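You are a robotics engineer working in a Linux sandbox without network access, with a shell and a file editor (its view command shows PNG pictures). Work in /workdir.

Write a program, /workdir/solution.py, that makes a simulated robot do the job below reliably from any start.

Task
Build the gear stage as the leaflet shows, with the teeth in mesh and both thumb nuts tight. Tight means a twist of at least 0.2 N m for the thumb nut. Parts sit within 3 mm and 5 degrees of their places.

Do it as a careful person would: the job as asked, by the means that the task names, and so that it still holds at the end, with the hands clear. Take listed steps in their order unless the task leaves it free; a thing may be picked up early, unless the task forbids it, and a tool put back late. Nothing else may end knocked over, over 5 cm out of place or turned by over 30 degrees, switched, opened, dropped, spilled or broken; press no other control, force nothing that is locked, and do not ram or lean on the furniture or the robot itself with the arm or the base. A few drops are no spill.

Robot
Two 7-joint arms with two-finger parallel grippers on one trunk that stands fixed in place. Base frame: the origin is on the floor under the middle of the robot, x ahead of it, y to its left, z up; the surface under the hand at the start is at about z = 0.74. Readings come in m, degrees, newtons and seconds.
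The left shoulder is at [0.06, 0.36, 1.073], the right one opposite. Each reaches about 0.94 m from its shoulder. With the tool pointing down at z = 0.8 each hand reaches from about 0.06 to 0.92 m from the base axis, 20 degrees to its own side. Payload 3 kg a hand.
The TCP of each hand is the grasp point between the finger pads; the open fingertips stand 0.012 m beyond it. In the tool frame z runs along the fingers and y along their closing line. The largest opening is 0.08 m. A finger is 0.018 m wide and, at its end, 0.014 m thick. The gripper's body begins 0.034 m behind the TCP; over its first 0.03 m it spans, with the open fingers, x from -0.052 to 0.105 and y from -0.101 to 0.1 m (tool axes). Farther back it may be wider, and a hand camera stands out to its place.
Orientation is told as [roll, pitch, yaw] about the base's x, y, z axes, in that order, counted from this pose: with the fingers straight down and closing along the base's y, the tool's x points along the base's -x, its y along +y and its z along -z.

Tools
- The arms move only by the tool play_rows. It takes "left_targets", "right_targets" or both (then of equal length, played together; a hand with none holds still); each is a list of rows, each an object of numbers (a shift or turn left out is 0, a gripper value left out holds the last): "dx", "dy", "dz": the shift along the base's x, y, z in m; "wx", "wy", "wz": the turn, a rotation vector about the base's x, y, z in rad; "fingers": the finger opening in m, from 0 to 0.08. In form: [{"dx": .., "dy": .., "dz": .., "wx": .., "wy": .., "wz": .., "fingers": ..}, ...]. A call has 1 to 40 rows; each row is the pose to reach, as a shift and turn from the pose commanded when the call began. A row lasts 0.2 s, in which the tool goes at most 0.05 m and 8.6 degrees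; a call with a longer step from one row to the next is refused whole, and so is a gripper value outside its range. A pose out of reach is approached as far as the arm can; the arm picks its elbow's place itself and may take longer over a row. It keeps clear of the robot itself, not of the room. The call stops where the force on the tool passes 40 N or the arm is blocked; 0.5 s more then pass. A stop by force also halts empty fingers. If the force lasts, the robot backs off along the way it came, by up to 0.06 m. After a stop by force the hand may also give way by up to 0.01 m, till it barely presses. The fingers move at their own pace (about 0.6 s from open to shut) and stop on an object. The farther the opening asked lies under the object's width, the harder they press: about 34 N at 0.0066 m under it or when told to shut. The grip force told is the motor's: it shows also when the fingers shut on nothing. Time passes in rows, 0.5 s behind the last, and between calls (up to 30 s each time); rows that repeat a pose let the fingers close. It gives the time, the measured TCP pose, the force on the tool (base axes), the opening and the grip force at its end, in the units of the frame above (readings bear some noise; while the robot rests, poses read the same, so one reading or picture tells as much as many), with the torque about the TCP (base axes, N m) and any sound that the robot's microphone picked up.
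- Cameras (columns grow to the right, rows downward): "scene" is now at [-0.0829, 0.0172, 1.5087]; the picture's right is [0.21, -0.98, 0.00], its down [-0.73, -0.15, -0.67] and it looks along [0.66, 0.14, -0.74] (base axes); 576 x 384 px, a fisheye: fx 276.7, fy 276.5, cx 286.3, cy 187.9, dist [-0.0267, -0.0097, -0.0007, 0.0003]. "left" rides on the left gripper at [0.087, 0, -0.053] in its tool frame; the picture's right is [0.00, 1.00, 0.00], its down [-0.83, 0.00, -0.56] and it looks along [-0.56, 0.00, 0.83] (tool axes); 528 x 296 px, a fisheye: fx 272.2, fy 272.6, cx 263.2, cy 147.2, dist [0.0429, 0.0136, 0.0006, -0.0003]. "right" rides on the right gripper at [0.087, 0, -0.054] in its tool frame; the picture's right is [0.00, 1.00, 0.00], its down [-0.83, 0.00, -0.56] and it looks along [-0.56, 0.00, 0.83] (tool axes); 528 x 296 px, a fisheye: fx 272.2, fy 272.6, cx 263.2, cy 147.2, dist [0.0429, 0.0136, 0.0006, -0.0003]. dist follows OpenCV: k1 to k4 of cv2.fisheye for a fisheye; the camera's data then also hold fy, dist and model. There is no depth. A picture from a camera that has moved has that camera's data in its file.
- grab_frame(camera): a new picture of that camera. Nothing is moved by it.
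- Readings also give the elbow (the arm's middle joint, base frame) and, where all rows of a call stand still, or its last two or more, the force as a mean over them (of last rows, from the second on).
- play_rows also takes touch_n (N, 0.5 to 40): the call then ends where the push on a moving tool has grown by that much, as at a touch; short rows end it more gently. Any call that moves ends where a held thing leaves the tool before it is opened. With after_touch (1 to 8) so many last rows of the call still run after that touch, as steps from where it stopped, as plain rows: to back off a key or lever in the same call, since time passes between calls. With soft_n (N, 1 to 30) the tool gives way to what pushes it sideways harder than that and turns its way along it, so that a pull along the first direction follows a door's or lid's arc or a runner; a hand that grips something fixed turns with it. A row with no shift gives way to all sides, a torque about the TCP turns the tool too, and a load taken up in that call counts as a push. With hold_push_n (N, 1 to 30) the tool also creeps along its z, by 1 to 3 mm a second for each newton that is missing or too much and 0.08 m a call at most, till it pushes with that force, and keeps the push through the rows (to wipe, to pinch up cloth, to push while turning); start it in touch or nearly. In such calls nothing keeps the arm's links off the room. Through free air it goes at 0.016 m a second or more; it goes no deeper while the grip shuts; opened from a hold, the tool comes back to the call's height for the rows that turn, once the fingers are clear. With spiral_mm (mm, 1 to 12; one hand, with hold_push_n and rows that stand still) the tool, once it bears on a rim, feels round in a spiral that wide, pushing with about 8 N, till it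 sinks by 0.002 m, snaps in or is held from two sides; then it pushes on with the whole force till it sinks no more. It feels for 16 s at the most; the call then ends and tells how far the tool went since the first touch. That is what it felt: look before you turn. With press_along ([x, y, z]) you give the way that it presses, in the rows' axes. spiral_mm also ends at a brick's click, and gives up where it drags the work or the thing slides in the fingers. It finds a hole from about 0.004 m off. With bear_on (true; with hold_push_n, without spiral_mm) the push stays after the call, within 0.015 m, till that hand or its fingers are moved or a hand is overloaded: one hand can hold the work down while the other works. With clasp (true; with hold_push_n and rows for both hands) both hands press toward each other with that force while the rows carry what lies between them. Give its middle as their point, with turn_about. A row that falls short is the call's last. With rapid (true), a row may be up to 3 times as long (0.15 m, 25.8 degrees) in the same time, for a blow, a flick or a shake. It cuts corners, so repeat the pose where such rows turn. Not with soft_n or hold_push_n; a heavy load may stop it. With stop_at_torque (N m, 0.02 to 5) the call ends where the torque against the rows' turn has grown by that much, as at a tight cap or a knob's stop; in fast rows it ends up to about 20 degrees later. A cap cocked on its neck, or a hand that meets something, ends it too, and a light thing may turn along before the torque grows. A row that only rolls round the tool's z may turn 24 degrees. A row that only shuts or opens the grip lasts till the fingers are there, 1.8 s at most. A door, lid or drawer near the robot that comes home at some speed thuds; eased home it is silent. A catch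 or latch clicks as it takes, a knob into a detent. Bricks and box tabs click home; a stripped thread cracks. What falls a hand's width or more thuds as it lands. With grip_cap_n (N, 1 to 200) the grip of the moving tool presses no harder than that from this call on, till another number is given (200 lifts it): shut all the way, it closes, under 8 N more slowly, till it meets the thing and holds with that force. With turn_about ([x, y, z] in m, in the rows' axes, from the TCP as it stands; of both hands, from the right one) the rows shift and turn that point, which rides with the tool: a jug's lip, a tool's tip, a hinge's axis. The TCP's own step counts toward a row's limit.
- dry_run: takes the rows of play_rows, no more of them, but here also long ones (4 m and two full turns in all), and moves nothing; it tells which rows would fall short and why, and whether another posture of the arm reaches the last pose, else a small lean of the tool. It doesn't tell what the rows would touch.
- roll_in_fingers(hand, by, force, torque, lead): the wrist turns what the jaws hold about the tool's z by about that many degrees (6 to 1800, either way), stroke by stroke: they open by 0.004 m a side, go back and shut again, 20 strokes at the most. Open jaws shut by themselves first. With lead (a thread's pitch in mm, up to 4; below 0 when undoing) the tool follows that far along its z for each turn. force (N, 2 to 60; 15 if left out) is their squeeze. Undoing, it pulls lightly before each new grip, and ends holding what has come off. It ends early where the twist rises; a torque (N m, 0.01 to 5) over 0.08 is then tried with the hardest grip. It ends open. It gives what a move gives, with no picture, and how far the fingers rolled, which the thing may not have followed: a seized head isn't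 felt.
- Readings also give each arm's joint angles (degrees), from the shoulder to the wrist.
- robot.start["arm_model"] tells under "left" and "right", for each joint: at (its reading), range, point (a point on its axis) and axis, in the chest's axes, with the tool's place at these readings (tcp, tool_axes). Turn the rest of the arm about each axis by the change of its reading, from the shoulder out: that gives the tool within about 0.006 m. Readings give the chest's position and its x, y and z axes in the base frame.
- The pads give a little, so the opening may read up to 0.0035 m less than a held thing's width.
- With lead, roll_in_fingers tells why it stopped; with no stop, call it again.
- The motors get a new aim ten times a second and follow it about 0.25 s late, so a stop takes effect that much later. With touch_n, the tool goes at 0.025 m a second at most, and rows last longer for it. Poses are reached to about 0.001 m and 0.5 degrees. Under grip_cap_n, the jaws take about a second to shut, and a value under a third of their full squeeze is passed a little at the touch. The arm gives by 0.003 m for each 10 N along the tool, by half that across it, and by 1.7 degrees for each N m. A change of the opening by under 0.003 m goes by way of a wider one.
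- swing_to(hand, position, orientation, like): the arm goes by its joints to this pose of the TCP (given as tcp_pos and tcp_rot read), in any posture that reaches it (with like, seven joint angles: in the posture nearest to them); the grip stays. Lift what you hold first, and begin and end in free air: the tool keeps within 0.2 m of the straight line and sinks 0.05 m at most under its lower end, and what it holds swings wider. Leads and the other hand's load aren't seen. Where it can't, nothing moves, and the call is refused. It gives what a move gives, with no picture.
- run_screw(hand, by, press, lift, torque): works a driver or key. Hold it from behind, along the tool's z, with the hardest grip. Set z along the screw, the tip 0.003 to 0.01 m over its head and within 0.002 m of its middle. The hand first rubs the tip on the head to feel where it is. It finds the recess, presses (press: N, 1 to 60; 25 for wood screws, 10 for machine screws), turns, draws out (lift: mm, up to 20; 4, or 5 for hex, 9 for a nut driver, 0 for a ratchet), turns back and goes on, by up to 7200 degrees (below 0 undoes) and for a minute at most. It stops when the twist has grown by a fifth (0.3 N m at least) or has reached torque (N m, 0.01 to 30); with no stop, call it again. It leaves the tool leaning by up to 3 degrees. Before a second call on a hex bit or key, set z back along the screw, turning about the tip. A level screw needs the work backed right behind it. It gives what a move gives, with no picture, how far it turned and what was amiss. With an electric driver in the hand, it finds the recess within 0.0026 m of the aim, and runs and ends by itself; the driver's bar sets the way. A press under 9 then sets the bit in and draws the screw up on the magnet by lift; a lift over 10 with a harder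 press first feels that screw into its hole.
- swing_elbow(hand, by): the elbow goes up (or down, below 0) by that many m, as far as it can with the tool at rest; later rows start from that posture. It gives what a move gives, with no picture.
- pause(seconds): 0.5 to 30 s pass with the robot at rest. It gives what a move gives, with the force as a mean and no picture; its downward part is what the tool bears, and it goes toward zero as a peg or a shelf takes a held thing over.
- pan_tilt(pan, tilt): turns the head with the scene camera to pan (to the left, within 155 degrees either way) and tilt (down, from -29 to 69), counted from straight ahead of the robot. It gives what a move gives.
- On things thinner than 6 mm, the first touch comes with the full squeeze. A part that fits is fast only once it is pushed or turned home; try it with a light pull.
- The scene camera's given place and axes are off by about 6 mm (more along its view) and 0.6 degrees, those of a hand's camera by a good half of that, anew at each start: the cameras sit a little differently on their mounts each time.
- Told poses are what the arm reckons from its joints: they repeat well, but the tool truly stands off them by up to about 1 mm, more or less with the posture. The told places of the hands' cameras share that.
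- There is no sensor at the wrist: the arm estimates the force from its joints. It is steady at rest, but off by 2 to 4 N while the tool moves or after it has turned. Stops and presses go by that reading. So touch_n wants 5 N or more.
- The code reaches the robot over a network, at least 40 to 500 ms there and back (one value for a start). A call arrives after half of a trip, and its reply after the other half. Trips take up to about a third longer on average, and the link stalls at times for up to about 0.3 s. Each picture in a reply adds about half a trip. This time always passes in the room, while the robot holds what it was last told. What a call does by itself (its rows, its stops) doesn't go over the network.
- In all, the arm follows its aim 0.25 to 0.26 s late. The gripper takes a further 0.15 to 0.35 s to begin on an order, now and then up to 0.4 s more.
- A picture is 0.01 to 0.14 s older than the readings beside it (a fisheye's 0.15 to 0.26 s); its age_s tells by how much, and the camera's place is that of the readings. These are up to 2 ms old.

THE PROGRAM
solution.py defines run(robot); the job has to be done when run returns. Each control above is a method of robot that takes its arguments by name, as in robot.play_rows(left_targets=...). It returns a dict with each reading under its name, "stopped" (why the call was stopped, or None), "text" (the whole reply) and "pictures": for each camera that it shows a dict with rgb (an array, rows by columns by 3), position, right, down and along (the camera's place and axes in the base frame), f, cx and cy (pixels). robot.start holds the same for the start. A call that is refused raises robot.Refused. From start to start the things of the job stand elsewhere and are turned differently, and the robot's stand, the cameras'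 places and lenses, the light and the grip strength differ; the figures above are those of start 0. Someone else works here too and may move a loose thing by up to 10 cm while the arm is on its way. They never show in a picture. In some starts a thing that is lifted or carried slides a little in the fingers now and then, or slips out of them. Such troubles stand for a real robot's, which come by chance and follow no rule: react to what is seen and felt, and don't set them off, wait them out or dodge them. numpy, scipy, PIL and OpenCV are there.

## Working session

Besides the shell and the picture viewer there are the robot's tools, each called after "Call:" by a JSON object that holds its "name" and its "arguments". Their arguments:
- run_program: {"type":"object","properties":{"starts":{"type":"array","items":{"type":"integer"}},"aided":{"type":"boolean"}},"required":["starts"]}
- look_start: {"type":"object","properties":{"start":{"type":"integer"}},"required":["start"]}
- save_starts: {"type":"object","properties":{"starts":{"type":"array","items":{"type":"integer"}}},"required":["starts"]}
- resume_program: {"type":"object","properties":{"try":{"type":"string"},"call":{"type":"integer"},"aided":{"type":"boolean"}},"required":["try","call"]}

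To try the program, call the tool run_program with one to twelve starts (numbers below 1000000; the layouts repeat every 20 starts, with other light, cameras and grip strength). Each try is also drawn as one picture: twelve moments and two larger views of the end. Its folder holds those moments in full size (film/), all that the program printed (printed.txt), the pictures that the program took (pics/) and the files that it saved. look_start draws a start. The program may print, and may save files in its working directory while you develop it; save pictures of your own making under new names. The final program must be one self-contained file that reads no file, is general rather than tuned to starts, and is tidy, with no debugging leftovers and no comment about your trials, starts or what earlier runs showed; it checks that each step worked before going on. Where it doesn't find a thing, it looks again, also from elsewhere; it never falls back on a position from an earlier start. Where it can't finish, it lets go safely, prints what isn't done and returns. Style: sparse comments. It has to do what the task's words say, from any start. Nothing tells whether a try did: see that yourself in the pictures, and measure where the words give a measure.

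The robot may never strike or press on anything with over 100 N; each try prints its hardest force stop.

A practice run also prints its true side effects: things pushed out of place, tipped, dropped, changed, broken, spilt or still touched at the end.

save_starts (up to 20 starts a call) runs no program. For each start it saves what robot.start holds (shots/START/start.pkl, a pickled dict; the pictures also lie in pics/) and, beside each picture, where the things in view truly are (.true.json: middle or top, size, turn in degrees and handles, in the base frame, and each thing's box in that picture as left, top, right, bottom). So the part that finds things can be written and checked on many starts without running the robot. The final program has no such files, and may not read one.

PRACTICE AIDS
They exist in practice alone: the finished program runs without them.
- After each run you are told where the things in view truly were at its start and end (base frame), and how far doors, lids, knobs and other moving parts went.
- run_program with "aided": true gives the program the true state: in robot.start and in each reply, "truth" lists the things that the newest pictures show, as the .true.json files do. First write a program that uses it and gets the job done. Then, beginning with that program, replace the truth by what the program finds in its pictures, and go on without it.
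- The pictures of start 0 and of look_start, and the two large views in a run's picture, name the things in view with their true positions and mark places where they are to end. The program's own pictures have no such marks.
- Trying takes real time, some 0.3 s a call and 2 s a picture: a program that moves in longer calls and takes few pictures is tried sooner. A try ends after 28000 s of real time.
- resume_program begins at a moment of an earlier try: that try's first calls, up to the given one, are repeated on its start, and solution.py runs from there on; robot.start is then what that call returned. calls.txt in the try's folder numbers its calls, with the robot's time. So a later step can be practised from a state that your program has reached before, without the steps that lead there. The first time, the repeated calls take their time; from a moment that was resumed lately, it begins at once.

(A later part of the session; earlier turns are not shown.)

```bash
cd /workdir && sed -n 1,480p src/h_job.py
```

```text
def seat_of(kind, xy, foot):
    return Frame((*xy, foot + HALVES[kind]))


# The leaflet's steps: a kind of part, the places along the plate that take one, and the height of its foot there.
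STEPS = [(kind, [seat_of(kind, (0, y), foot) for y in places]) for kind, places, foot in (
    ("pin", AXLES.values(), PLATE_TOP),
    ("pinion", [AXLES["motor"]], BUSH_TOP), ("short spacer", [AXLES["output"]], BUSH_TOP),
    ("double gear", [AXLES["middle"]], BUSH_TOP), ("output gear", [AXLES["output"]], BUSH_TOP + 0.011),
    ("long spacer", [AXLES["motor"]], BUSH_TOP + 0.010), ("short spacer", [AXLES["middle"]], BUSH_TOP + 0.021),
    ("bar", [0.0], SHOULDER), ("nut", STUDS, SHOULDER + 0.008))]
HOLDER_SEATS = [seat_of("pin", xy, BOARD_TOP) for xy in HOLDERS]
THREAD, THREAD_PITCH, STROKE, NUT_GRIP, TIGHT = 0.0075, 0.00125, 175, 28, 0.2
SEEN = 0.22
# Sideways shifts with which a part that does not go in feels for its way.
PECKS = np.vstack([(0, 0), circle(0.001, sides=6)[[0, 3, 1, 4, 2, 5]], circle(0.0022, sides=12)])


def family(kind):
    return ("long spacer", "short spacer") if "spacer" in kind else (kind,)


def fit_to_insert(hold, upright):
    """Whether a part can go to its place as it is held, or must first be set down."""
    if hold.kind == "pin":
        return lean_of(-hold.frame.axis) < 70 and hold.frame.pos @ hold.frame.axis < -0.005
    return hold.plain and (upright or hold.kind not in ("nut", *family("spacer")))


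def least_score(kind):
    """What a part in a socket must score to count as seen; an empty socket is more like some parts than others."""
    return 0.25 if kind in ("pin", "bar", "nut") else 0.12


class Crew:
    """Both arms: one works while the other waits at its side."""

    def __init__(self, robot):
        self.robot, self.hands = robot, [Hand(robot, side) for side in ("left", "right")]
        self.hand, self.out, self.plates, self.bench, self.hold = None, list(self.hands), {}, None, None

    def use(self, hand):
        self.park(but=hand if abs(hand.swivel) < 95 else None)
        self.hand, self.out, self.bench.plate = hand, [hand], self.plates[hand]

    def park(self, but=None):
        for self.hand in [hand for hand in self.out if hand is not but]:
            hand, pos = self.hand, np.multiply(PARKING, (1, self.hand.sign, 1))
            try:
                self.travel(pos, (0, 0, 0))
            except Trouble:
                if np.linalg.norm(hand.pos - pos) > 0.25:
                    raise
            if abs(hand.swivel - PARKED_JOINTS[2]) > 25 or np.linalg.norm(hand.pos - pos) > 0.01:
                hand.unwind(pos)
            self.out.remove(hand)

    def handiest(self, point, goal=None):
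        """The hand for a thing at the point that is to go to the goal."""
        def cost(hand):
            leans = turn(np.outer((0, 0.45, -0.45), unit(np.cross(UP, point - hand.shoulder)))) @ TOOL_DOWN
            here = min(*hand.strain(Frame([point] * 3, leans)) + (0, 1, 1), 3 + np.linalg.norm(point - hand.shoulder))
            there = 0 if goal is None else min(hand.strain(Frame(goal, TOOL_DOWN)), 2)
            failures = sum(np.linalg.norm((pos - point)[:2]) < 0.1 for pos, _ in hand.failed)
            return here + there + 0.4 * failures + 0.1 * (hand is not self.hand)

        return min(self.hands, key=cost)

    def holding(self):
        return self.hold is not None and self.hand.grips(self.hold.width)

    def check_hold(self):
        if self.hold and not self.holding():
            raise Trouble(f"the {self.hold.kind} is not in the fingers")

    def check(self, done, what):
        self.check_hold()
        if not done:
            raise Trouble(f"{what} ({self.hand.reply['stopped'] or 'out of reach'})")

    def skin(self):
        """Points on the hand and on what it holds."""
        if self.hold is None:
            return OPEN_HAND
        return np.vstack([COARSE_BODY, finger_skin(self.hold.width, self.hold.width)[::3], self.hold.frame.out(RIMS[self.hold.kind])])

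    def travel(self, pos, angles, fingers=None):
        hand, goal = self.hand, (np.array(pos, float), np.array(angles, float))
        corners = route(hand, self.bench, goal, self.skin())
        if self.hold:
            done = hand.go(*corners[0], step=0.02) and (len(corners) == 1 or hand.go(*goal, via=corners[1:-1], step=0.03))
        else:
            done = hand.go(*goal, via=corners[:-1], fingers=fingers)
        if not done and (self.holding() or not self.hold):
            hand.failed.append(goal)
        self.check(done, "the way was not free")

    def lift(self):
        """Up above the studs; where the arm cannot rise straight, also toward the middle of its reach."""
        hand = self.hand
        for aside in (0, 0.05):
            height = TABLE_Z + STUD_TOP + 0.02 - hand.tool.out(self.skin())[:, 2].min()
            inward = unit((hand.shoulder + (0.45, 0, 0) - hand.pos) * (1, 1, 0))
            done = height < 0.002 or hand.go(hand.pos + height * UP + aside * inward, step=0.02)
            if done or hand.reply["stopped"]:
                return self.check(done, "the lift was stopped")
        raise Trouble("the arm cannot rise")

    def let_go(self):
        self.hand.grip(self.hand.read("opening") + 0.011)
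        self.hold = None

    def look_at(self, point, looks, taken=(), **options):
        for _ in range(3):
            pose = viewpoint(self.hand, self.bench, point, looks, taken, **options)
            try:
                self.travel(*pose, fingers=0.08)
                return self.hand.look()
            except Trouble as trouble:
                print(trouble)
                self.lift()
        raise Trouble(f"no look at {np.round(point, 2)}")

    def look_at_all(self, wishes):
        """The views that can be had of (point, looks, heading)."""
        views = []
        for point, looks, heading in wishes:
            try:
                views.append(self.look_at(point, looks, heading=heading))
            except Trouble as trouble:
                print(trouble)
        return views

    def shift_plate(self, plate):
        """Each arm sees the plate a little differently; all follow its move."""
        change = plate.times(self.bench.plate.inverse())
        self.plates = {hand: change.times(old) for hand, old in self.plates.items()}
        self.bench.plate = plate


class Finder(Crew):
    """Finds the kit, the leaflet and the parts."""

    def __init__(self, robot):
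        super().__init__(robot)
        self.hints, self.refuted = [], []

    def find_kit(self):
        views = []
        for x, pitch in ((0.42, 5), (0.52, -5), (0.36, 15)):
            for hand in self.hands:
                hand.go((x, 0.25 * hand.sign, 1.1), (0, pitch, 0), fingers=0.08, via=[(np.append(hand.pos[:2], 1.08), None)])
            views += [hand.look() for hand in self.hands]
            kit_score, kit = locate(KIT_OUTLINE, KIT_PROBES, views, (0.52, 0), (0.2, 0.3))
            leaflet_score, leaflet = locate(LEAFLET_OUTLINE, leaflet_probes(), views, kit.out((0.31, 0, 0)), (0.12, 0.3))
            if kit_score > 0.65 and leaflet_score > 0.4:
                self.bench, self.plates = Bench(kit, leaflet), dict.fromkeys(self.hands, kit)
                return
        raise Stuck("the kit and its leaflet were not found")

    def overview(self, heading):
        """Views of this hand's half of the table."""
        sign = self.hand.sign
        points = self.bench.board.out([(x, y * sign, BOARD_TOP) for x, y in ((-0.04, 0.3), (0.2, 0.3), (0.2, 0.09), (-0.04, 0.09))])
        return self.look_at_all([(point, FAR_LOOKS, heading * sign) for point in points])

    def calibrate(self, views):
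        middle = self.bench.plate.out((0, 0, PLATE_TOP))
        for looks in (NEAR_LOOKS[:3], NEAR_LOOKS[3:]):
            views = views + self.look_at_all([(middle, looks, self.hand.sign * yaw) for yaw in (30, -45, -120, -195)])
            score, self.plates[self.hand] = calibrate(views, self.bench.plate)
            if score > 0.35:
                return
        raise Stuck("the gear plate is not clearly seen")

    def take_stock(self):
        self.find_kit()
        views = []
        for hand in self.hands[::-1]:
            self.use(hand)
            own = self.overview(0)
            self.calibrate(own)
            views += [view.without([]) for view in own]
        bench = self.bench
        bench.board = bench.plate = self.plates[self.hand]
        bench.leaflet = fit_level(LEAFLET_OUTLINE, views, bench.leaflet, 0.004)[1]
        self.note([Part("pin", bench.board.times(seat), 1.0) for seat in HOLDER_SEATS], 3)
        self.note([Part("bar", bench.board.times(seat_of("bar", (BAR_X, 0), BAR_REST)), 1.0)], 1)
        spots = self.table_spots()
        spots = spots[bench.fixtures()[0].distance(raised(spots, TABLE_Z + 0.01)) > 0.005]
        for kind, count in (("output gear", 1), ("double gear", 1), ("pinion", 1), ("short spacer", 3), ("nut", 2)):
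            self.note(self.scan(kind, views, spots, count + 2), count)

    def find_plate(self):
        """Looks where the plate is now, first from afar and then from close by."""
        def looks(kinds, count):
            views = []
            for _ in range(count):
                views.append(self.look_at(bench.plate.out((0, 0, PLATE_TOP)), kinds, views))
            return views

        self.use(self.handiest(self.bench.plate.pos))
        bench, known = self.bench, self.bench.plate
        outline = BRIDGED_OUTLINE if "bar" in dict(bench.built) else PLATE_OUTLINE
        score, plate = locate(outline, PLATE_PROBES, looks(FAR_LOOKS, 2), known.pos, 0.12)
        self.shift_plate(plate if score > 0.5 else known)
        score, plate = fit_level(PLATE_OUTLINE, [view.without(bench.parts()) for view in looks(NEAR_LOOKS, 3)], bench.plate, 0.003)
        self.shift_plate(plate if score > 0.3 else known)

    def table_spots(self):
        spots = self.bench.board.out(raised(grid((TABLE_X - 0.07, 0), np.subtract(TABLE_HALF, (0.074, 0.1))), 0.015))
        local = self.bench.leaflet.into(spots)
        reached = np.isfinite([hand.strain(Frame(spots + (shift, 0, 0), TOOL_DOWN)) for hand in self.hands for shift in (0, -0.08)])
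        return spots[((local[:, 0] < 0) | (np.abs(local[:, 1]) > LEAFLET_HALF)) & reached.any(0), :2]

    def note(self, parts, count):
        """Keeps all as hints, and the likely ones as things in the way."""
        self.hints = parts + self.hints
        self.bench.loose += [part for rank, part in enumerate(parts) if rank < count or part.score > SEEN]

    def forget(self, part):
        self.hints = [other for other in self.hints if other is not part]
        self.bench.loose = [other for other in self.bench.loose if other is not part]

    def sockets(self, kind):
        """The frames at which a part of that kind could stand in a hole or on a pin or stud."""
        def stack(y):
            return [(name, seat) for name, seat in self.bench.built if abs(seat.pos[1] - y) < 0.001]

        if kind in ("pin", "bar", "nut"):
            seats = [seat for seat in dict(STEPS)[kind] if kind == "bar" or not stack(seat.pos[1])]
        else:
            feet = {y: max([BUSH_TOP] + [seat.pos[2] + HALVES[name] for name, seat in stack(y) if name != "pin"]) for y in AXLES.values()}
            seats = [seat_of(kind, (0, y), foot) for y, foot in {**feet, **dict.fromkeys(STUDS, SHOULDER)}.items()]
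        return [*map(self.bench.plate.times, seats), *map(self.bench.board.times, HOLDER_SEATS if kind == "pin" else ())]

    def scan(self, kind, views, spots, most, close=False):
        """New parts of the kind's family near the spots, the likeliest first."""
        bench = self.bench
        relief, found = bench.relief(kind), []
        others = bench.fixtures()[1:] + bench.parts() if kind == "pin" or not close else []
        others += [] if close else bench.prints() + leaflet_solids(bench.leaflet)[:1]
        masked = [view.without(others) for view in views]
        refuted = [part.frame.pos for part in self.refuted if part.kind in family(kind) and not close]
        tries = most + min(len(refuted), 6)
        for name in family(kind):
            found += [Part(name, rested(name, frame, relief), score) for score, frame in search(name, masked, relief, spots, tries)]
            for frame in self.sockets(name):
                near = showing(views, frame.pos[None])
                taken = any(np.linalg.norm(part.frame.pos - frame.pos) < 0.01 for part in bench.loose)
                if near and not taken and np.linalg.norm(spots - frame.pos[:2], axis=1).min() < 0.005:
                    score, frame = fit_standing(name, near, frame)
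                    found += [Part(name, frame, score + 0.05)] if score > least_score(name) + 0.04 else []
        parts = []
        found = [part._replace(score=part.score * 0.6 ** sum(np.linalg.norm(pos - part.frame.pos) < 0.02 for pos in refuted)) for part in found]
        for part in sorted(found, key=lambda part: -part.score):
            if all(np.linalg.norm(part.frame.pos - other.frame.pos) > 0.015 for other in parts):
                parts.append(part)
        return parts[:most]

    def look_around(self, kind, point):
        point = np.append(point[:2], TABLE_Z + 0.015)
        self.use(self.handiest(point))
        views = [self.look_at(point, FAR_LOOKS)]
        views.append(self.look_at(point, FAR_LOOKS, views))
        spots = self.table_spots()
        self.note(self.scan(kind, views, spots[np.linalg.norm(spots - point[:2], axis=1) < 0.14], 2), 0)

    def survey(self, kind, heading):
        views = []
        for hand in sorted(self.hands, key=lambda hand: hand is not self.hand):
            self.use(hand)
            views += self.overview(heading)
        self.note(self.scan(kind, views, self.table_spots(), 3), 0)

    def inspect(self, hint):
        """The part that close looks from two sides show at the hint, or None."""
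        views, point = [], hint.frame.pos
        for _ in range(4):
            views.append(self.look_at(point, NEAR_LOOKS, views, but=hint))
            if len(views) > 1:
                self.forget(hint)
                parts = self.scan(hint.kind, views[-2:], grid(point, 0.018, 0.003), 1, close=True)
                if not parts or parts[0].score < 0.1:
                    return None
                if parts[0].score > SEEN + 0.05 and (hint.kind == "pin" or fit_standing(parts[0].kind, views[-1:], parts[0].frame)[0] > 0.1):
                    self.note(parts, 1)
                    return parts[0]
        return None

    def nearest_seat(self, seats, part):
        return min(seats, key=lambda seat: np.linalg.norm(self.bench.plate.out(seat.pos) - part.frame.pos))

    def find(self, kind, seats):
        """A part of that kind, seen from close by the hand that is best placed to take it to one of the seats."""
        checked = []
        for heading in (None, 0, -60, 50):
            if heading is not None:
                self.survey(kind, heading)
            while hints := [part for part in self.hints if part.kind in family(kind) and part not in checked]:
                hint = min(hints, key=lambda part: (part.kind != kind, part not in self.bench.loose))
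                expected = hint in self.bench.loose and (heading is None or hint.score > 0.3)
                self.use(self.handiest(hint.frame.pos, self.bench.plate.out(self.nearest_seat(seats, hint).pos)))
                part = self.inspect(hint)
                if part is None:
                    self.refuted.append(hint)
                    if expected:
                        self.look_around(kind, hint.frame.pos)
                elif part.kind == kind:
                    return part
                checked.append(part)
        raise Stuck(f"no {kind} was found")


class Builder(Finder):
    """Picks the parts up and puts them in their places."""

    def __init__(self, robot):
        super().__init__(robot)
        self.undone, self.picked = [kind for kind, seats in STEPS for _ in seats], None

    def reach_for(self, part):
        """Brings the open fingers round a part; returns the hold that they will have."""
        hand, grasp = self.hand, choose_grasp(self.hand, self.bench, part)
        if grasp is None:
            hand.failed.append((part.frame.pos, hand.angles))
            raise Trouble(f"the {hand.side} hand cannot grip it where it lies")
        pos, angles = grasp.pose
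        self.travel(pos + 0.07 * UP, angles, fingers=grasp.opening)
        self.check(hand.go(pos + 0.03 * UP, step=0.02), "the way down was not free")
        if hand.feel(pos[2]):
            hand.rise(0.0007)
            if hand.pos[2] > pos[2] + 0.003:
                hand.failed.append(grasp.pose)
                raise Trouble("the fingers met something on their way down")
        self.forget(part)
        return grasp.hold

    def pick(self, part):
        hand = self.hand
        self.hold, self.picked = self.reach_for(part), part
        hand.grip(0.0)
        self.check_hold()
        step, _ = way_out(self.bench, self.hold, hand.tool)
        self.check(not step.any() or hand.go(hand.pos + step, step=0.005), "it is caught")

    def reckon(self, view):
        """Updates the hold by a view of the fingers."""
        score, frame = fit_held(self.hold.kind, view, self.hold.frame)
        if score > 0.1:
            self.hold = self.hold._replace(frame=frame)

    def follow_plate(self, view):
        held = solids_of(self.hold.kind, view.tool.times(self.hold.frame))
        views, plate = [view.without(self.bench.parts() + held)], self.bench.plate
        score, fit = fit_level(PLATE_OUTLINE, views, plate, 0.003)
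        if score > 0.4 and score > borne_out(PLATE_OUTLINE, views, plate[None], 0)[0] + 0.2:
            self.shift_plate(fit)

    def insert(self, seat, mouth):
        """Lowers the held part till it stands at the seat; at the height of the mouth its hole or its foot must find its way."""
        hand, kind, first = self.hand, self.hold.kind, self.hold
        pose = plan_seating(hand, self.bench, first, self.bench.plate.times(seat))
        if pose is None:
            raise Trouble("it cannot be put in as it is held")
        depth = mouth - (seat.pos[2] - HALVES[kind])
        self.travel(pose[0] + (depth + 0.022) * UP, pose[1])
        view = hand.look()
        self.reckon(view)
        if kind not in ("bar", "nut"):
            self.follow_plate(view)
        goal = self.bench.plate.times(seat)
        axes = goal.times(Frame((0, 0, 0), self.bench.plate.axes.T @ tool_axes(pose[1]) @ first.frame.axes)).axes @ self.hold.frame.axes.T
        angles = hand.stances(Frame([pose[0]], [axes]))[0][0]
        pos, lowest = goal.pos - axes @ self.hold.frame.pos, (goal.pos - axes @ first.frame.pos)[2]
        self.check(hand.go(pos + (depth + 0.008) * UP, angles, step=0.01), "the way down was not free")
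        shifts, force = list(PECKS), 8
        for _ in range(len(PECKS) + 8):
            hand.feel(min(lowest, pos[2]) - 0.003, force)
            self.check_hold()
            if hand.tool.out(self.hold.frame.pos)[2] > goal.pos[2] + 0.002:
                self.reckon(hand.look())
            short = hand.tool.out(self.hold.frame.pos)[2] - goal.pos[2]
            if short < 0.002:
                return
            if "gear" in kind and short < 0.013:
                # Tooth stands on tooth: turn a little, and ease away from the other gear, since the pins have play.
                clear, apart = hand.pos + 0.0025 * UP, pos - 0.0015 * goal.axes[:, 1]
                hand.go(clear + (apart - clear) * (0.3, 0.3, 0), hand.angles + (0, 0, 2.2), via=[(clear, None)])
                force = 8
            elif shifts:
                clear = hand.pos + max(depth + 0.002 - short, 0.002) * UP
                hand.go(np.append(pos[:2] + shifts.pop(0), clear[2]), via=[(clear, None)], step=0.01)
                force = 13
            else:
                break
        raise Trouble(f"it stops {short * 1000:.0f} mm above its place")

    def lay_down(self):
        """Sets the held part down where it can be gripped anew from above."""
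        hand, hold, bench = self.hand, self.hold, self.bench
        if hold.kind == "pin" and hold.plain:
            for frame in map(bench.board.times, HOLDER_SEATS):
                if clearance(frame.pos[None], bench.parts()) > 0.01 and plan_seating(hand, bench, hold, frame):
                    self.insert(bench.plate.inverse().times(frame), HOLDER_TOP)
                    return self.leave(frame.pos)
        on_side, on_foot = (laying(hold, side)[1] for side in (True, False))
        pose = plan_laying(hand, bench, hold, on_side < (30 if hold.kind == "pin" else on_foot - 20), self.hands)
        if pose is None:
            raise Stuck(f"there is no room to set the {hold.kind} down")
        self.travel(pose[0] + 0.06 * UP, pose[1])
        self.check(hand.go(pose[0] + 0.016 * UP, step=0.02), "the way down was not free")
        hand.feel(pose[0][2] - 0.003, force=6)
        return self.leave(hand.tool.out(hold.frame.pos))

    def leave(self, pos):
        part = Part(self.hold.kind, Frame(pos), 1.0)
        self.let_go()
        self.note([part], 1)
        return part

    def turn_nut(self, degrees, pos, pace):
        """Grips the nut, turns it clockwise and lets go; returns the twist that the letting go relieved."""
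        hand, width = self.hand, GRIPS["nut"][1]
        hand.grip(0.0, grip_cap_n=NUT_GRIP)
        gripped = hand.grips(width)
        turned = gripped and hand.go(pos, hand.angles - (0, 0, degrees), degrees=pace)
        wound = hand.read("ft_torque")[2]
        hand.grip(width + 0.011)
        if not gripped:
            raise Trouble("it is not between the fingers")
        return (wound - hand.read("ft_torque")[2]) * turned

    def screw(self, seat, height):
        """Runs the nut between the open fingers down from that height, till they slip on it, and measures its twist."""
        hand, sink, twist = self.hand, THREAD_PITCH * STROKE / 360, 0.0
        low = np.append(hand.pos[:2], TABLE_Z + seat.pos[2] + GRIPS["nut"][0])
        start = (0, 0, hand.easy_yaw(low) + STROKE / 2)
        for _ in range(4):
            self.check(hand.go(low + height * UP, start), "the turn was stopped")
            for level in np.arange(height, -0.001, -sink):
                self.check(hand.go(angles=start, degrees=22), "the turn was stopped")
                self.turn_nut(STROKE, low + max(level - sink, 0) * UP, 22)
            # The fingers bear the most twist on a flat of the knurl, so short turns try every phase.
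            for _ in range(14):
                twist = max(twist, self.turn_nut(2.3, low, 1.2))
                if twist > TIGHT + 0.02:
                    return
            height = 0.001
        if twist < TIGHT / 2:
            raise Trouble("it does not get tight")
        if twist < TIGHT:
            print(f"Not sure that a nut is tight: the fingers slip on it at {twist:.2f} N m.")

    def seated(self, part):
        """Whether a look, or more from other sides, shows the part where it was left."""
        views = [self.hand.look()]
        while True:
            score, frame = fit_standing(part.kind, views, part.frame)
            off = frame.pos - part.frame.pos
            if score > least_score(part.kind) and np.hypot(*off[:2]) < 0.0025 and -0.004 < off[2] < 0.0025:
                return True
            if len(views) == 3:
                return False
            views.append(self.look_at(part.frame.pos, NEAR_LOOKS, views, but=part))

    def attempt(self, kind, seats):
        """Fetches a part and brings it nearer to its place; returns the seat if it is now there."""
        part = self.find(kind, seats)
        seat, height = self.nearest_seat(seats, part), THREAD * (kind == "nut")
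        off, upright = self.bench.plate.into(part.frame.pos) - seat.pos, lean_of(part.frame.axis) < 1
        if not upright or np.hypot(*off[:2]) > 0.006 or off[2] > height + 0.002:
            self.pick(part)
            if not fit_to_insert(self.hold, upright):
                self.lay_down()
                return self.lift()
            mouth = BUSH_TOP if kind == "pin" else STUD_TOP if kind in ("bar", "nut") else PIN_TOP
            self.insert(seat.nudged([0, 0, height, 0, 0, 0]), mouth)
```

```bash
cd /workdir && sed -n 480,570p src/h_job.py; cat src/a_geom.py src/b_room.py
```

```text
            self.insert(seat.nudged([0, 0, height, 0, 0, 0]), mouth)
            part = self.leave(self.bench.plate.out(seat.pos))
        elif kind == "nut":
            self.reach_for(part)
            part, height = Part(kind, self.bench.plate.times(seat), 1.0), max(off[2], 0)
            self.note([part], 1)
        if kind == "nut":
            self.screw(seat, height)
        self.lift()
        if kind == "nut":
            # The plate creeps under the twist.
            self.find_plate()
            self.forget(part)
            part = part._replace(frame=self.bench.plate.times(seat))
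            self.note([part], 1)
        if not self.seated(part):
            raise Trouble("it is not seen in its place")
        self.forget(part)
        return seat

    def recover(self):
        """Leaves the hand empty and clear, and looks for what may have moved."""
        lost, place = None if self.holding() else self.hold, self.hand.pos
        if lost:
            self.let_go()
        self.lift()
        if self.hold:
            self.lay_down()
            self.lift()
        if lost and np.linalg.norm((place - self.picked.frame.pos)[:2]) < 0.03:
            self.note([self.picked], 1)
        elif lost:
            self.look_around(lost.kind, place)
        else:
            self.find_plate()

    def install(self, kind, seats):
        upset = False
        for _ in range(10):
            try:
                if upset:
                    self.recover()
                upset, seat = False, self.attempt(kind, seats)
                if seat:
                    return seat
            except (Trouble, self.robot.Refused) as trouble:
                print(f"{kind}: {trouble}")
                upset = True
        raise Stuck(f"the {kind} would not go in its place")

    def build(self):
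        self.take_stock()
        for kind, seats in STEPS:
            free = list(seats)
            while free:
                seat = self.install(kind, free)
                free.remove(seat)
                self.bench.built.append((kind, seat))
                self.undone.remove(kind)
            for part in [part for part in self.hints if not set(family(part.kind)) & set(self.undone)]:
                self.forget(part)

    def finish(self):
        """Sets down what is still held and takes the hands clear."""
        def set_down():
            if self.holding():
                self.lift()
                self.lay_down()

        def open_fingers():
            if self.hold:
                self.let_go()

        for step in (set_down, open_fingers, self.lift, self.park) if self.bench and self.hand else ():
            try:
                step()
            except Exception as problem:
                print(problem)


def run(robot):
    builder = Builder(robot)
    try:
        builder.build()
        print("The gear stage is built.")
    except Exception as problem:
        print(f"Stopped: {problem}. Not in place: {', '.join(builder.undone)}.")
    builder.finish()
"""Builds the gear stage of the leaflet: pins, gears, spacers, bridge bar and thumb nuts."""
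import collections
import copy
import functools
import itertools

import cv2
import numpy as np
from scipy import ndimage
from scipy.spatial.transform import Rotation

MM = 1e-3
UP = np.array([0.0, 0.0, 1.0])
TOOL_DOWN = np.diag([-1.0, 1.0, -1.0])
CAMERA_PLACE = (0.0866, 0.0, -0.0535)

# The kit as it is laid out: origin on the table under the middle of the gear plate, y toward the motor label.
TABLE_Z, TABLE_X, TABLE_HALF = 0.74, 0.19, (0.35, 0.7)
BOARD_TOP, PLATE_RIM, PLATE_TOP, BUSH_TOP, SHOULDER, STUD_TOP = 0.009, 0.021, 0.023, 0.037, 0.070, 0.092
PIN_TOP, HOLDER_TOP, BAR_REST = 0.081, 0.029, 0.021
BOARD_X, BOARD_HALF, PLATE_HALF = 0.05, (0.14, 0.32), (0.042, 0.108)
AXLES = {"motor": 0.042, "middle": 0.0, "output": -0.042}
STUDS = (0.088, -0.088)
LABEL, LETTERING = (-0.0318, 0.0435), (-0.07, 0.26)
HOLDERS = [(0.135, 0.17), (0.135, 0.22), (0.135, 0.27)]
BAR_X, BAR_HALF = 0.13, (0.014, 0.106, 0.004)
LEAFLET_HALF, LEAFLET_LENGTH, LEAFLET_LEAN, LEAFLET_MARGIN = 0.21, 0.302, np.radians(29), 0.005

# Round parts as tiers of (radius, bottom, top, teeth) about their middle, and the radius of the bore.
SHAPES = {
    "pin": ([(0.005, -0.029, 0.029, 0)], 0.0),
    "pinion": ([(0.016, -0.005, 0.005, 14)], 0.0052),
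    "double gear": ([(0.030, -0.0105, -0.0005, 28), (0.016, -0.0005, 0.0105, 14)], 0.0052),
    "output gear": ([(0.030, -0.0105, -0.0005, 28), (0.0115, -0.0005, 0.0105, 0)], 0.0052),
    "short spacer": ([(0.009, -0.0055, 0.0055, 0)], 0.0054),
    "long spacer": ([(0.009, -0.011, 0.011, 0)], 0.0054),
    "nut": ([(0.0087, -0.008, -0.003, 0), (0.0128, -0.003, 0.008, 0)], 0.0041),
}

# For a hold from above: the height of the TCP over the part's middle, and the width between the pads.
GRIPS = {"pin": (0.016, 0.010), "pinion": (0.0085, 0.032), "double gear": (0.013, 0.032), "output gear": (0.013, 0.023),
         "short spacer": (0.008, 0.018), "long spacer": (0.0065, 0.018), "nut": (0.0075, 0.0256), "bar": (0.006, 0.028)}

# Colours as ranges of log(red / green), log(blue / green) and green.
STEEL, BLACK = ((-0.12, 0.13), (-0.22, 0.12), (45, 255)), ((-0.15, 0.15), (-0.2, 0.2), (0, 78))
COLOURS = {
    "pin": STEEL, "nut": STEEL, "short spacer": BLACK, "long spacer": BLACK,
    "pinion": ((0.0, 0.6), (-1.8, -0.5), (10, 255)),
    "double gear": ((-0.1, 0.15), (-0.3, 0.05), (55, 255)),
    "output gear": ((-1.4, -0.36), (0.33, 1.4), (0, 255)),
    "bar": ((0.55, 1.6), (-1.8, -0.25), (0, 255)),
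    "board": ((-0.36, -0.08), (0.0, 0.26), (40, 180)),
}


def unit(v):
    v = np.asarray(v, float)
    return v / (np.linalg.norm(v, axis=-1, keepdims=True) + 1e-12)


def turn(rotvec):
    return Rotation.from_rotvec(rotvec).as_matrix()


def yawed(degrees):
    return turn(np.multiply.outer(np.radians(degrees), UP))


def tool_axes(angles):
    """Tool axes for (roll, pitch, yaw) in degrees."""
    return Rotation.from_euler("xyz", angles, degrees=True).as_matrix() @ TOOL_DOWN


def lean_of(axis):
    return np.degrees(np.arccos(np.clip(axis[..., 2], -1, 1)))


def axes_along(z):
    """Right-handed axes whose third is z and whose second is level."""
    y = unit(np.cross(UP, z)) if abs(z[2]) < 0.99999 else np.array([0.0, 1.0, 0.0])
    return np.column_stack([np.cross(y, z), y, z])


def grid(middle, half, step=0.004):
    x, y = np.meshgrid(*(np.arange(-h, h + step / 2, step) for h in np.broadcast_to(half, 2)))
    return np.column_stack([x.ravel(), y.ravel()]) + middle[:2]


def raised(xy, z):
    return np.column_stack([xy, np.full(len(xy), z)])


class Frame:
    """A place with axes, or a stack of them."""

    def __init__(self, pos, axes=np.eye(3)):
        self.pos, self.axes = np.array(pos, float), np.array(axes, float)

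    def __getitem__(self, index):
        return Frame(self.pos[index], self.axes[index])

    def out(self, points):
        moved = np.asarray(points, float) @ self.axes.swapaxes(-1, -2)
        return moved + (self.pos if self.pos.ndim == 1 else self.pos[:, None])

    def into(self, points):
        return (np.asarray(points, float) - self.pos) @ self.axes

    def times(self, other):
        return Frame(self.pos + (self.axes @ other.pos[..., None])[..., 0], self.axes @ other.axes)

    def inverse(self):
        back = self.axes.swapaxes(-1, -2)
        return Frame(-(back @ self.pos[..., None])[..., 0], back)

    def nudged(self, change):
        """Shifted and turned by (x, y, z, rotation vector), both along the outer axes."""
        change = np.asarray(change, float)
        return Frame(self.pos + change[..., :3], turn(change[..., 3:6]) @ self.axes)

    @property
    def axis(self):
        return self.axes[..., 2]

    @property
    def yaw(self):
        return float(np.degrees(np.arctan2(self.axes[1, 0], self.axes[0, 0])))


class Box:
    def __init__(self, frame, middle, half, margin=0.0):
        self.frame, self.half, self.margin = frame.times(Frame(middle)), np.array(half, float), margin
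        self.reach = np.linalg.norm(half)

    def excess(self, local):
        return np.abs(local) - self.half

    def corners(self):
        return self.frame.out(corners(-self.half, self.half))

    def distance(self, points):
        q = self.excess(self.frame.into(points))
        return np.linalg.norm(np.maximum(q, 0), axis=-1) + np.minimum(q.max(-1), 0) - self.margin


class Cylinder(Box):
    def __init__(self, frame, xy, radius, bottom, top, margin=0.0):
        super().__init__(frame, (*xy, (bottom + top) / 2), (radius, (top - bottom) / 2), margin)

    def excess(self, local):
        return np.stack([np.hypot(local[..., 0], local[..., 1]), np.abs(local[..., 2])], -1) - self.half

    def corners(self):
        return self.frame.out([(*xy, z * self.half[1]) for xy in circle(self.half[0], sides=16) for z in (-1, 1)])


def solids_of(kind, frame):
    if kind == "bar":
        return [Box(frame, (0, 0, 0), BAR_HALF)]
    return [Cylinder(frame, (0, 0), r, bottom, top) for r, bottom, top, _ in SHAPES[kind][0]]


def plate_solids(plate):
    solids = [Box(plate, (0, 0, PLATE_TOP / 2), (*PLATE_HALF, PLATE_TOP / 2))]
    solids += [Cylinder(plate, (0, y), 0.011, 0, BUSH_TOP) for y in AXLES.values()]
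    return solids + [Cylinder(plate, (0, y), r, 0, top) for y in STUDS for r, top in ((0.008, SHOULDER), (0.004, STUD_TOP))]


def holder_solids(board):
    solids = [Cylinder(board, xy, 0.012, 0, HOLDER_TOP) for xy in HOLDERS]
    return solids + [Box(board, (BAR_X, y, BAR_REST / 2), (0.026, 0.005, BAR_REST / 2)) for y in (-0.06, 0.06)]


def ground_solids(board):
    return [Box(board, (0, 0, -0.1), (2, 2, 0.1)), Box(board, (BOARD_X, 0, 0), (*BOARD_HALF, BOARD_TOP))]


def leaflet_solids(leaflet, margin=LEAFLET_MARGIN):
    """The leaflet's frame lies on the middle of its lower edge, with x pointing behind it."""
    sheet = leaflet.times(Frame((0, 0, 0), turn((0, LEAFLET_LEAN, 0))))
    return [Box(sheet, (0.02, 0, LEAFLET_LENGTH / 2), (0.02, LEAFLET_HALF, LEAFLET_LENGTH / 2), margin),
            Box(leaflet, (0.17, 0, 0.12), (0.03, LEAFLET_HALF, 0.12), margin)]


def box_skin(low, high, spacing):
    ticks = [np.linspace(a, b, int(np.ceil((b - a) / spacing)) + 1) for a, b in zip(low, high)]
    points = np.stack(np.meshgrid(*ticks, indexing="ij"), -1).reshape(-1, 3)
    return points[(np.isclose(points, low) | np.isclose(points, high)).any(1)]


def round_skin(radius, bottom, top, spacing):
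    a = np.linspace(0, 2 * np.pi, int(2 * np.pi * radius / spacing) + 4)
    z = np.linspace(bottom, top, int((top - bottom) / spacing) + 2)
    return np.array([(radius * np.cos(t), radius * np.sin(t), h) for t in a for h in z])


def body_skin(spacing):
    """Points on the gripper's body, its camera and the wrist, in the tool frame."""
    camera = box_skin((-0.0135, -0.021, -0.0135), (0.0135, 0.021, 0.0135), spacing) @ turn((0, np.radians(-34), 0)).T
    lump = box_skin((0.0, -0.025, -0.16), (0.10, 0.025, -0.112), 0.015) @ yawed(135).T
    return np.vstack([
        box_skin((-0.022, -0.102, -0.042), (0.022, 0.102, -0.036), spacing),
        box_skin((-0.028, -0.104, -0.125), (0.028, 0.104, -0.046), 2 * spacing),
        box_skin((-0.053, -0.019, -0.086), (-0.03, 0.019, -0.045), spacing),
        box_skin((0.03, -0.006, -0.10), (0.08, 0.006, -0.068), spacing),
        camera + (0.094, 0, -0.068), lump,
        round_skin(0.05, -0.16, -0.10, 0.015), round_skin(0.068, -0.29, -0.165, 0.02)])


def finger_skin(narrow, wide):
    """Points on the room that the fingers sweep between two openings."""
    a, b = narrow / 2, wide / 2
    one = np.vstack([box_skin((-0.009, a, -0.009), (0.009, b + 0.0145, 0.012), 0.003),
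                     box_skin((-0.0105, a + 0.004, -0.022), (0.0105, b + 0.021, -0.011), 0.004),
                     box_skin((-0.0105, a + 0.004, -0.037), (0.0105, b + 0.027, -0.022), 0.004)])
    return np.vstack([one, one * (1, -1, 1)])


BODY, COARSE_BODY = body_skin(0.004), body_skin(0.008)


def clearance(points, solids, enough=0.05):
    middle = points.mean(0)
    spread = np.linalg.norm(points - middle, axis=1).max()
    near = [s for s in solids if s.distance(middle) < spread + enough]
    return min([enough] + [s.distance(points).min() for s in near])
```

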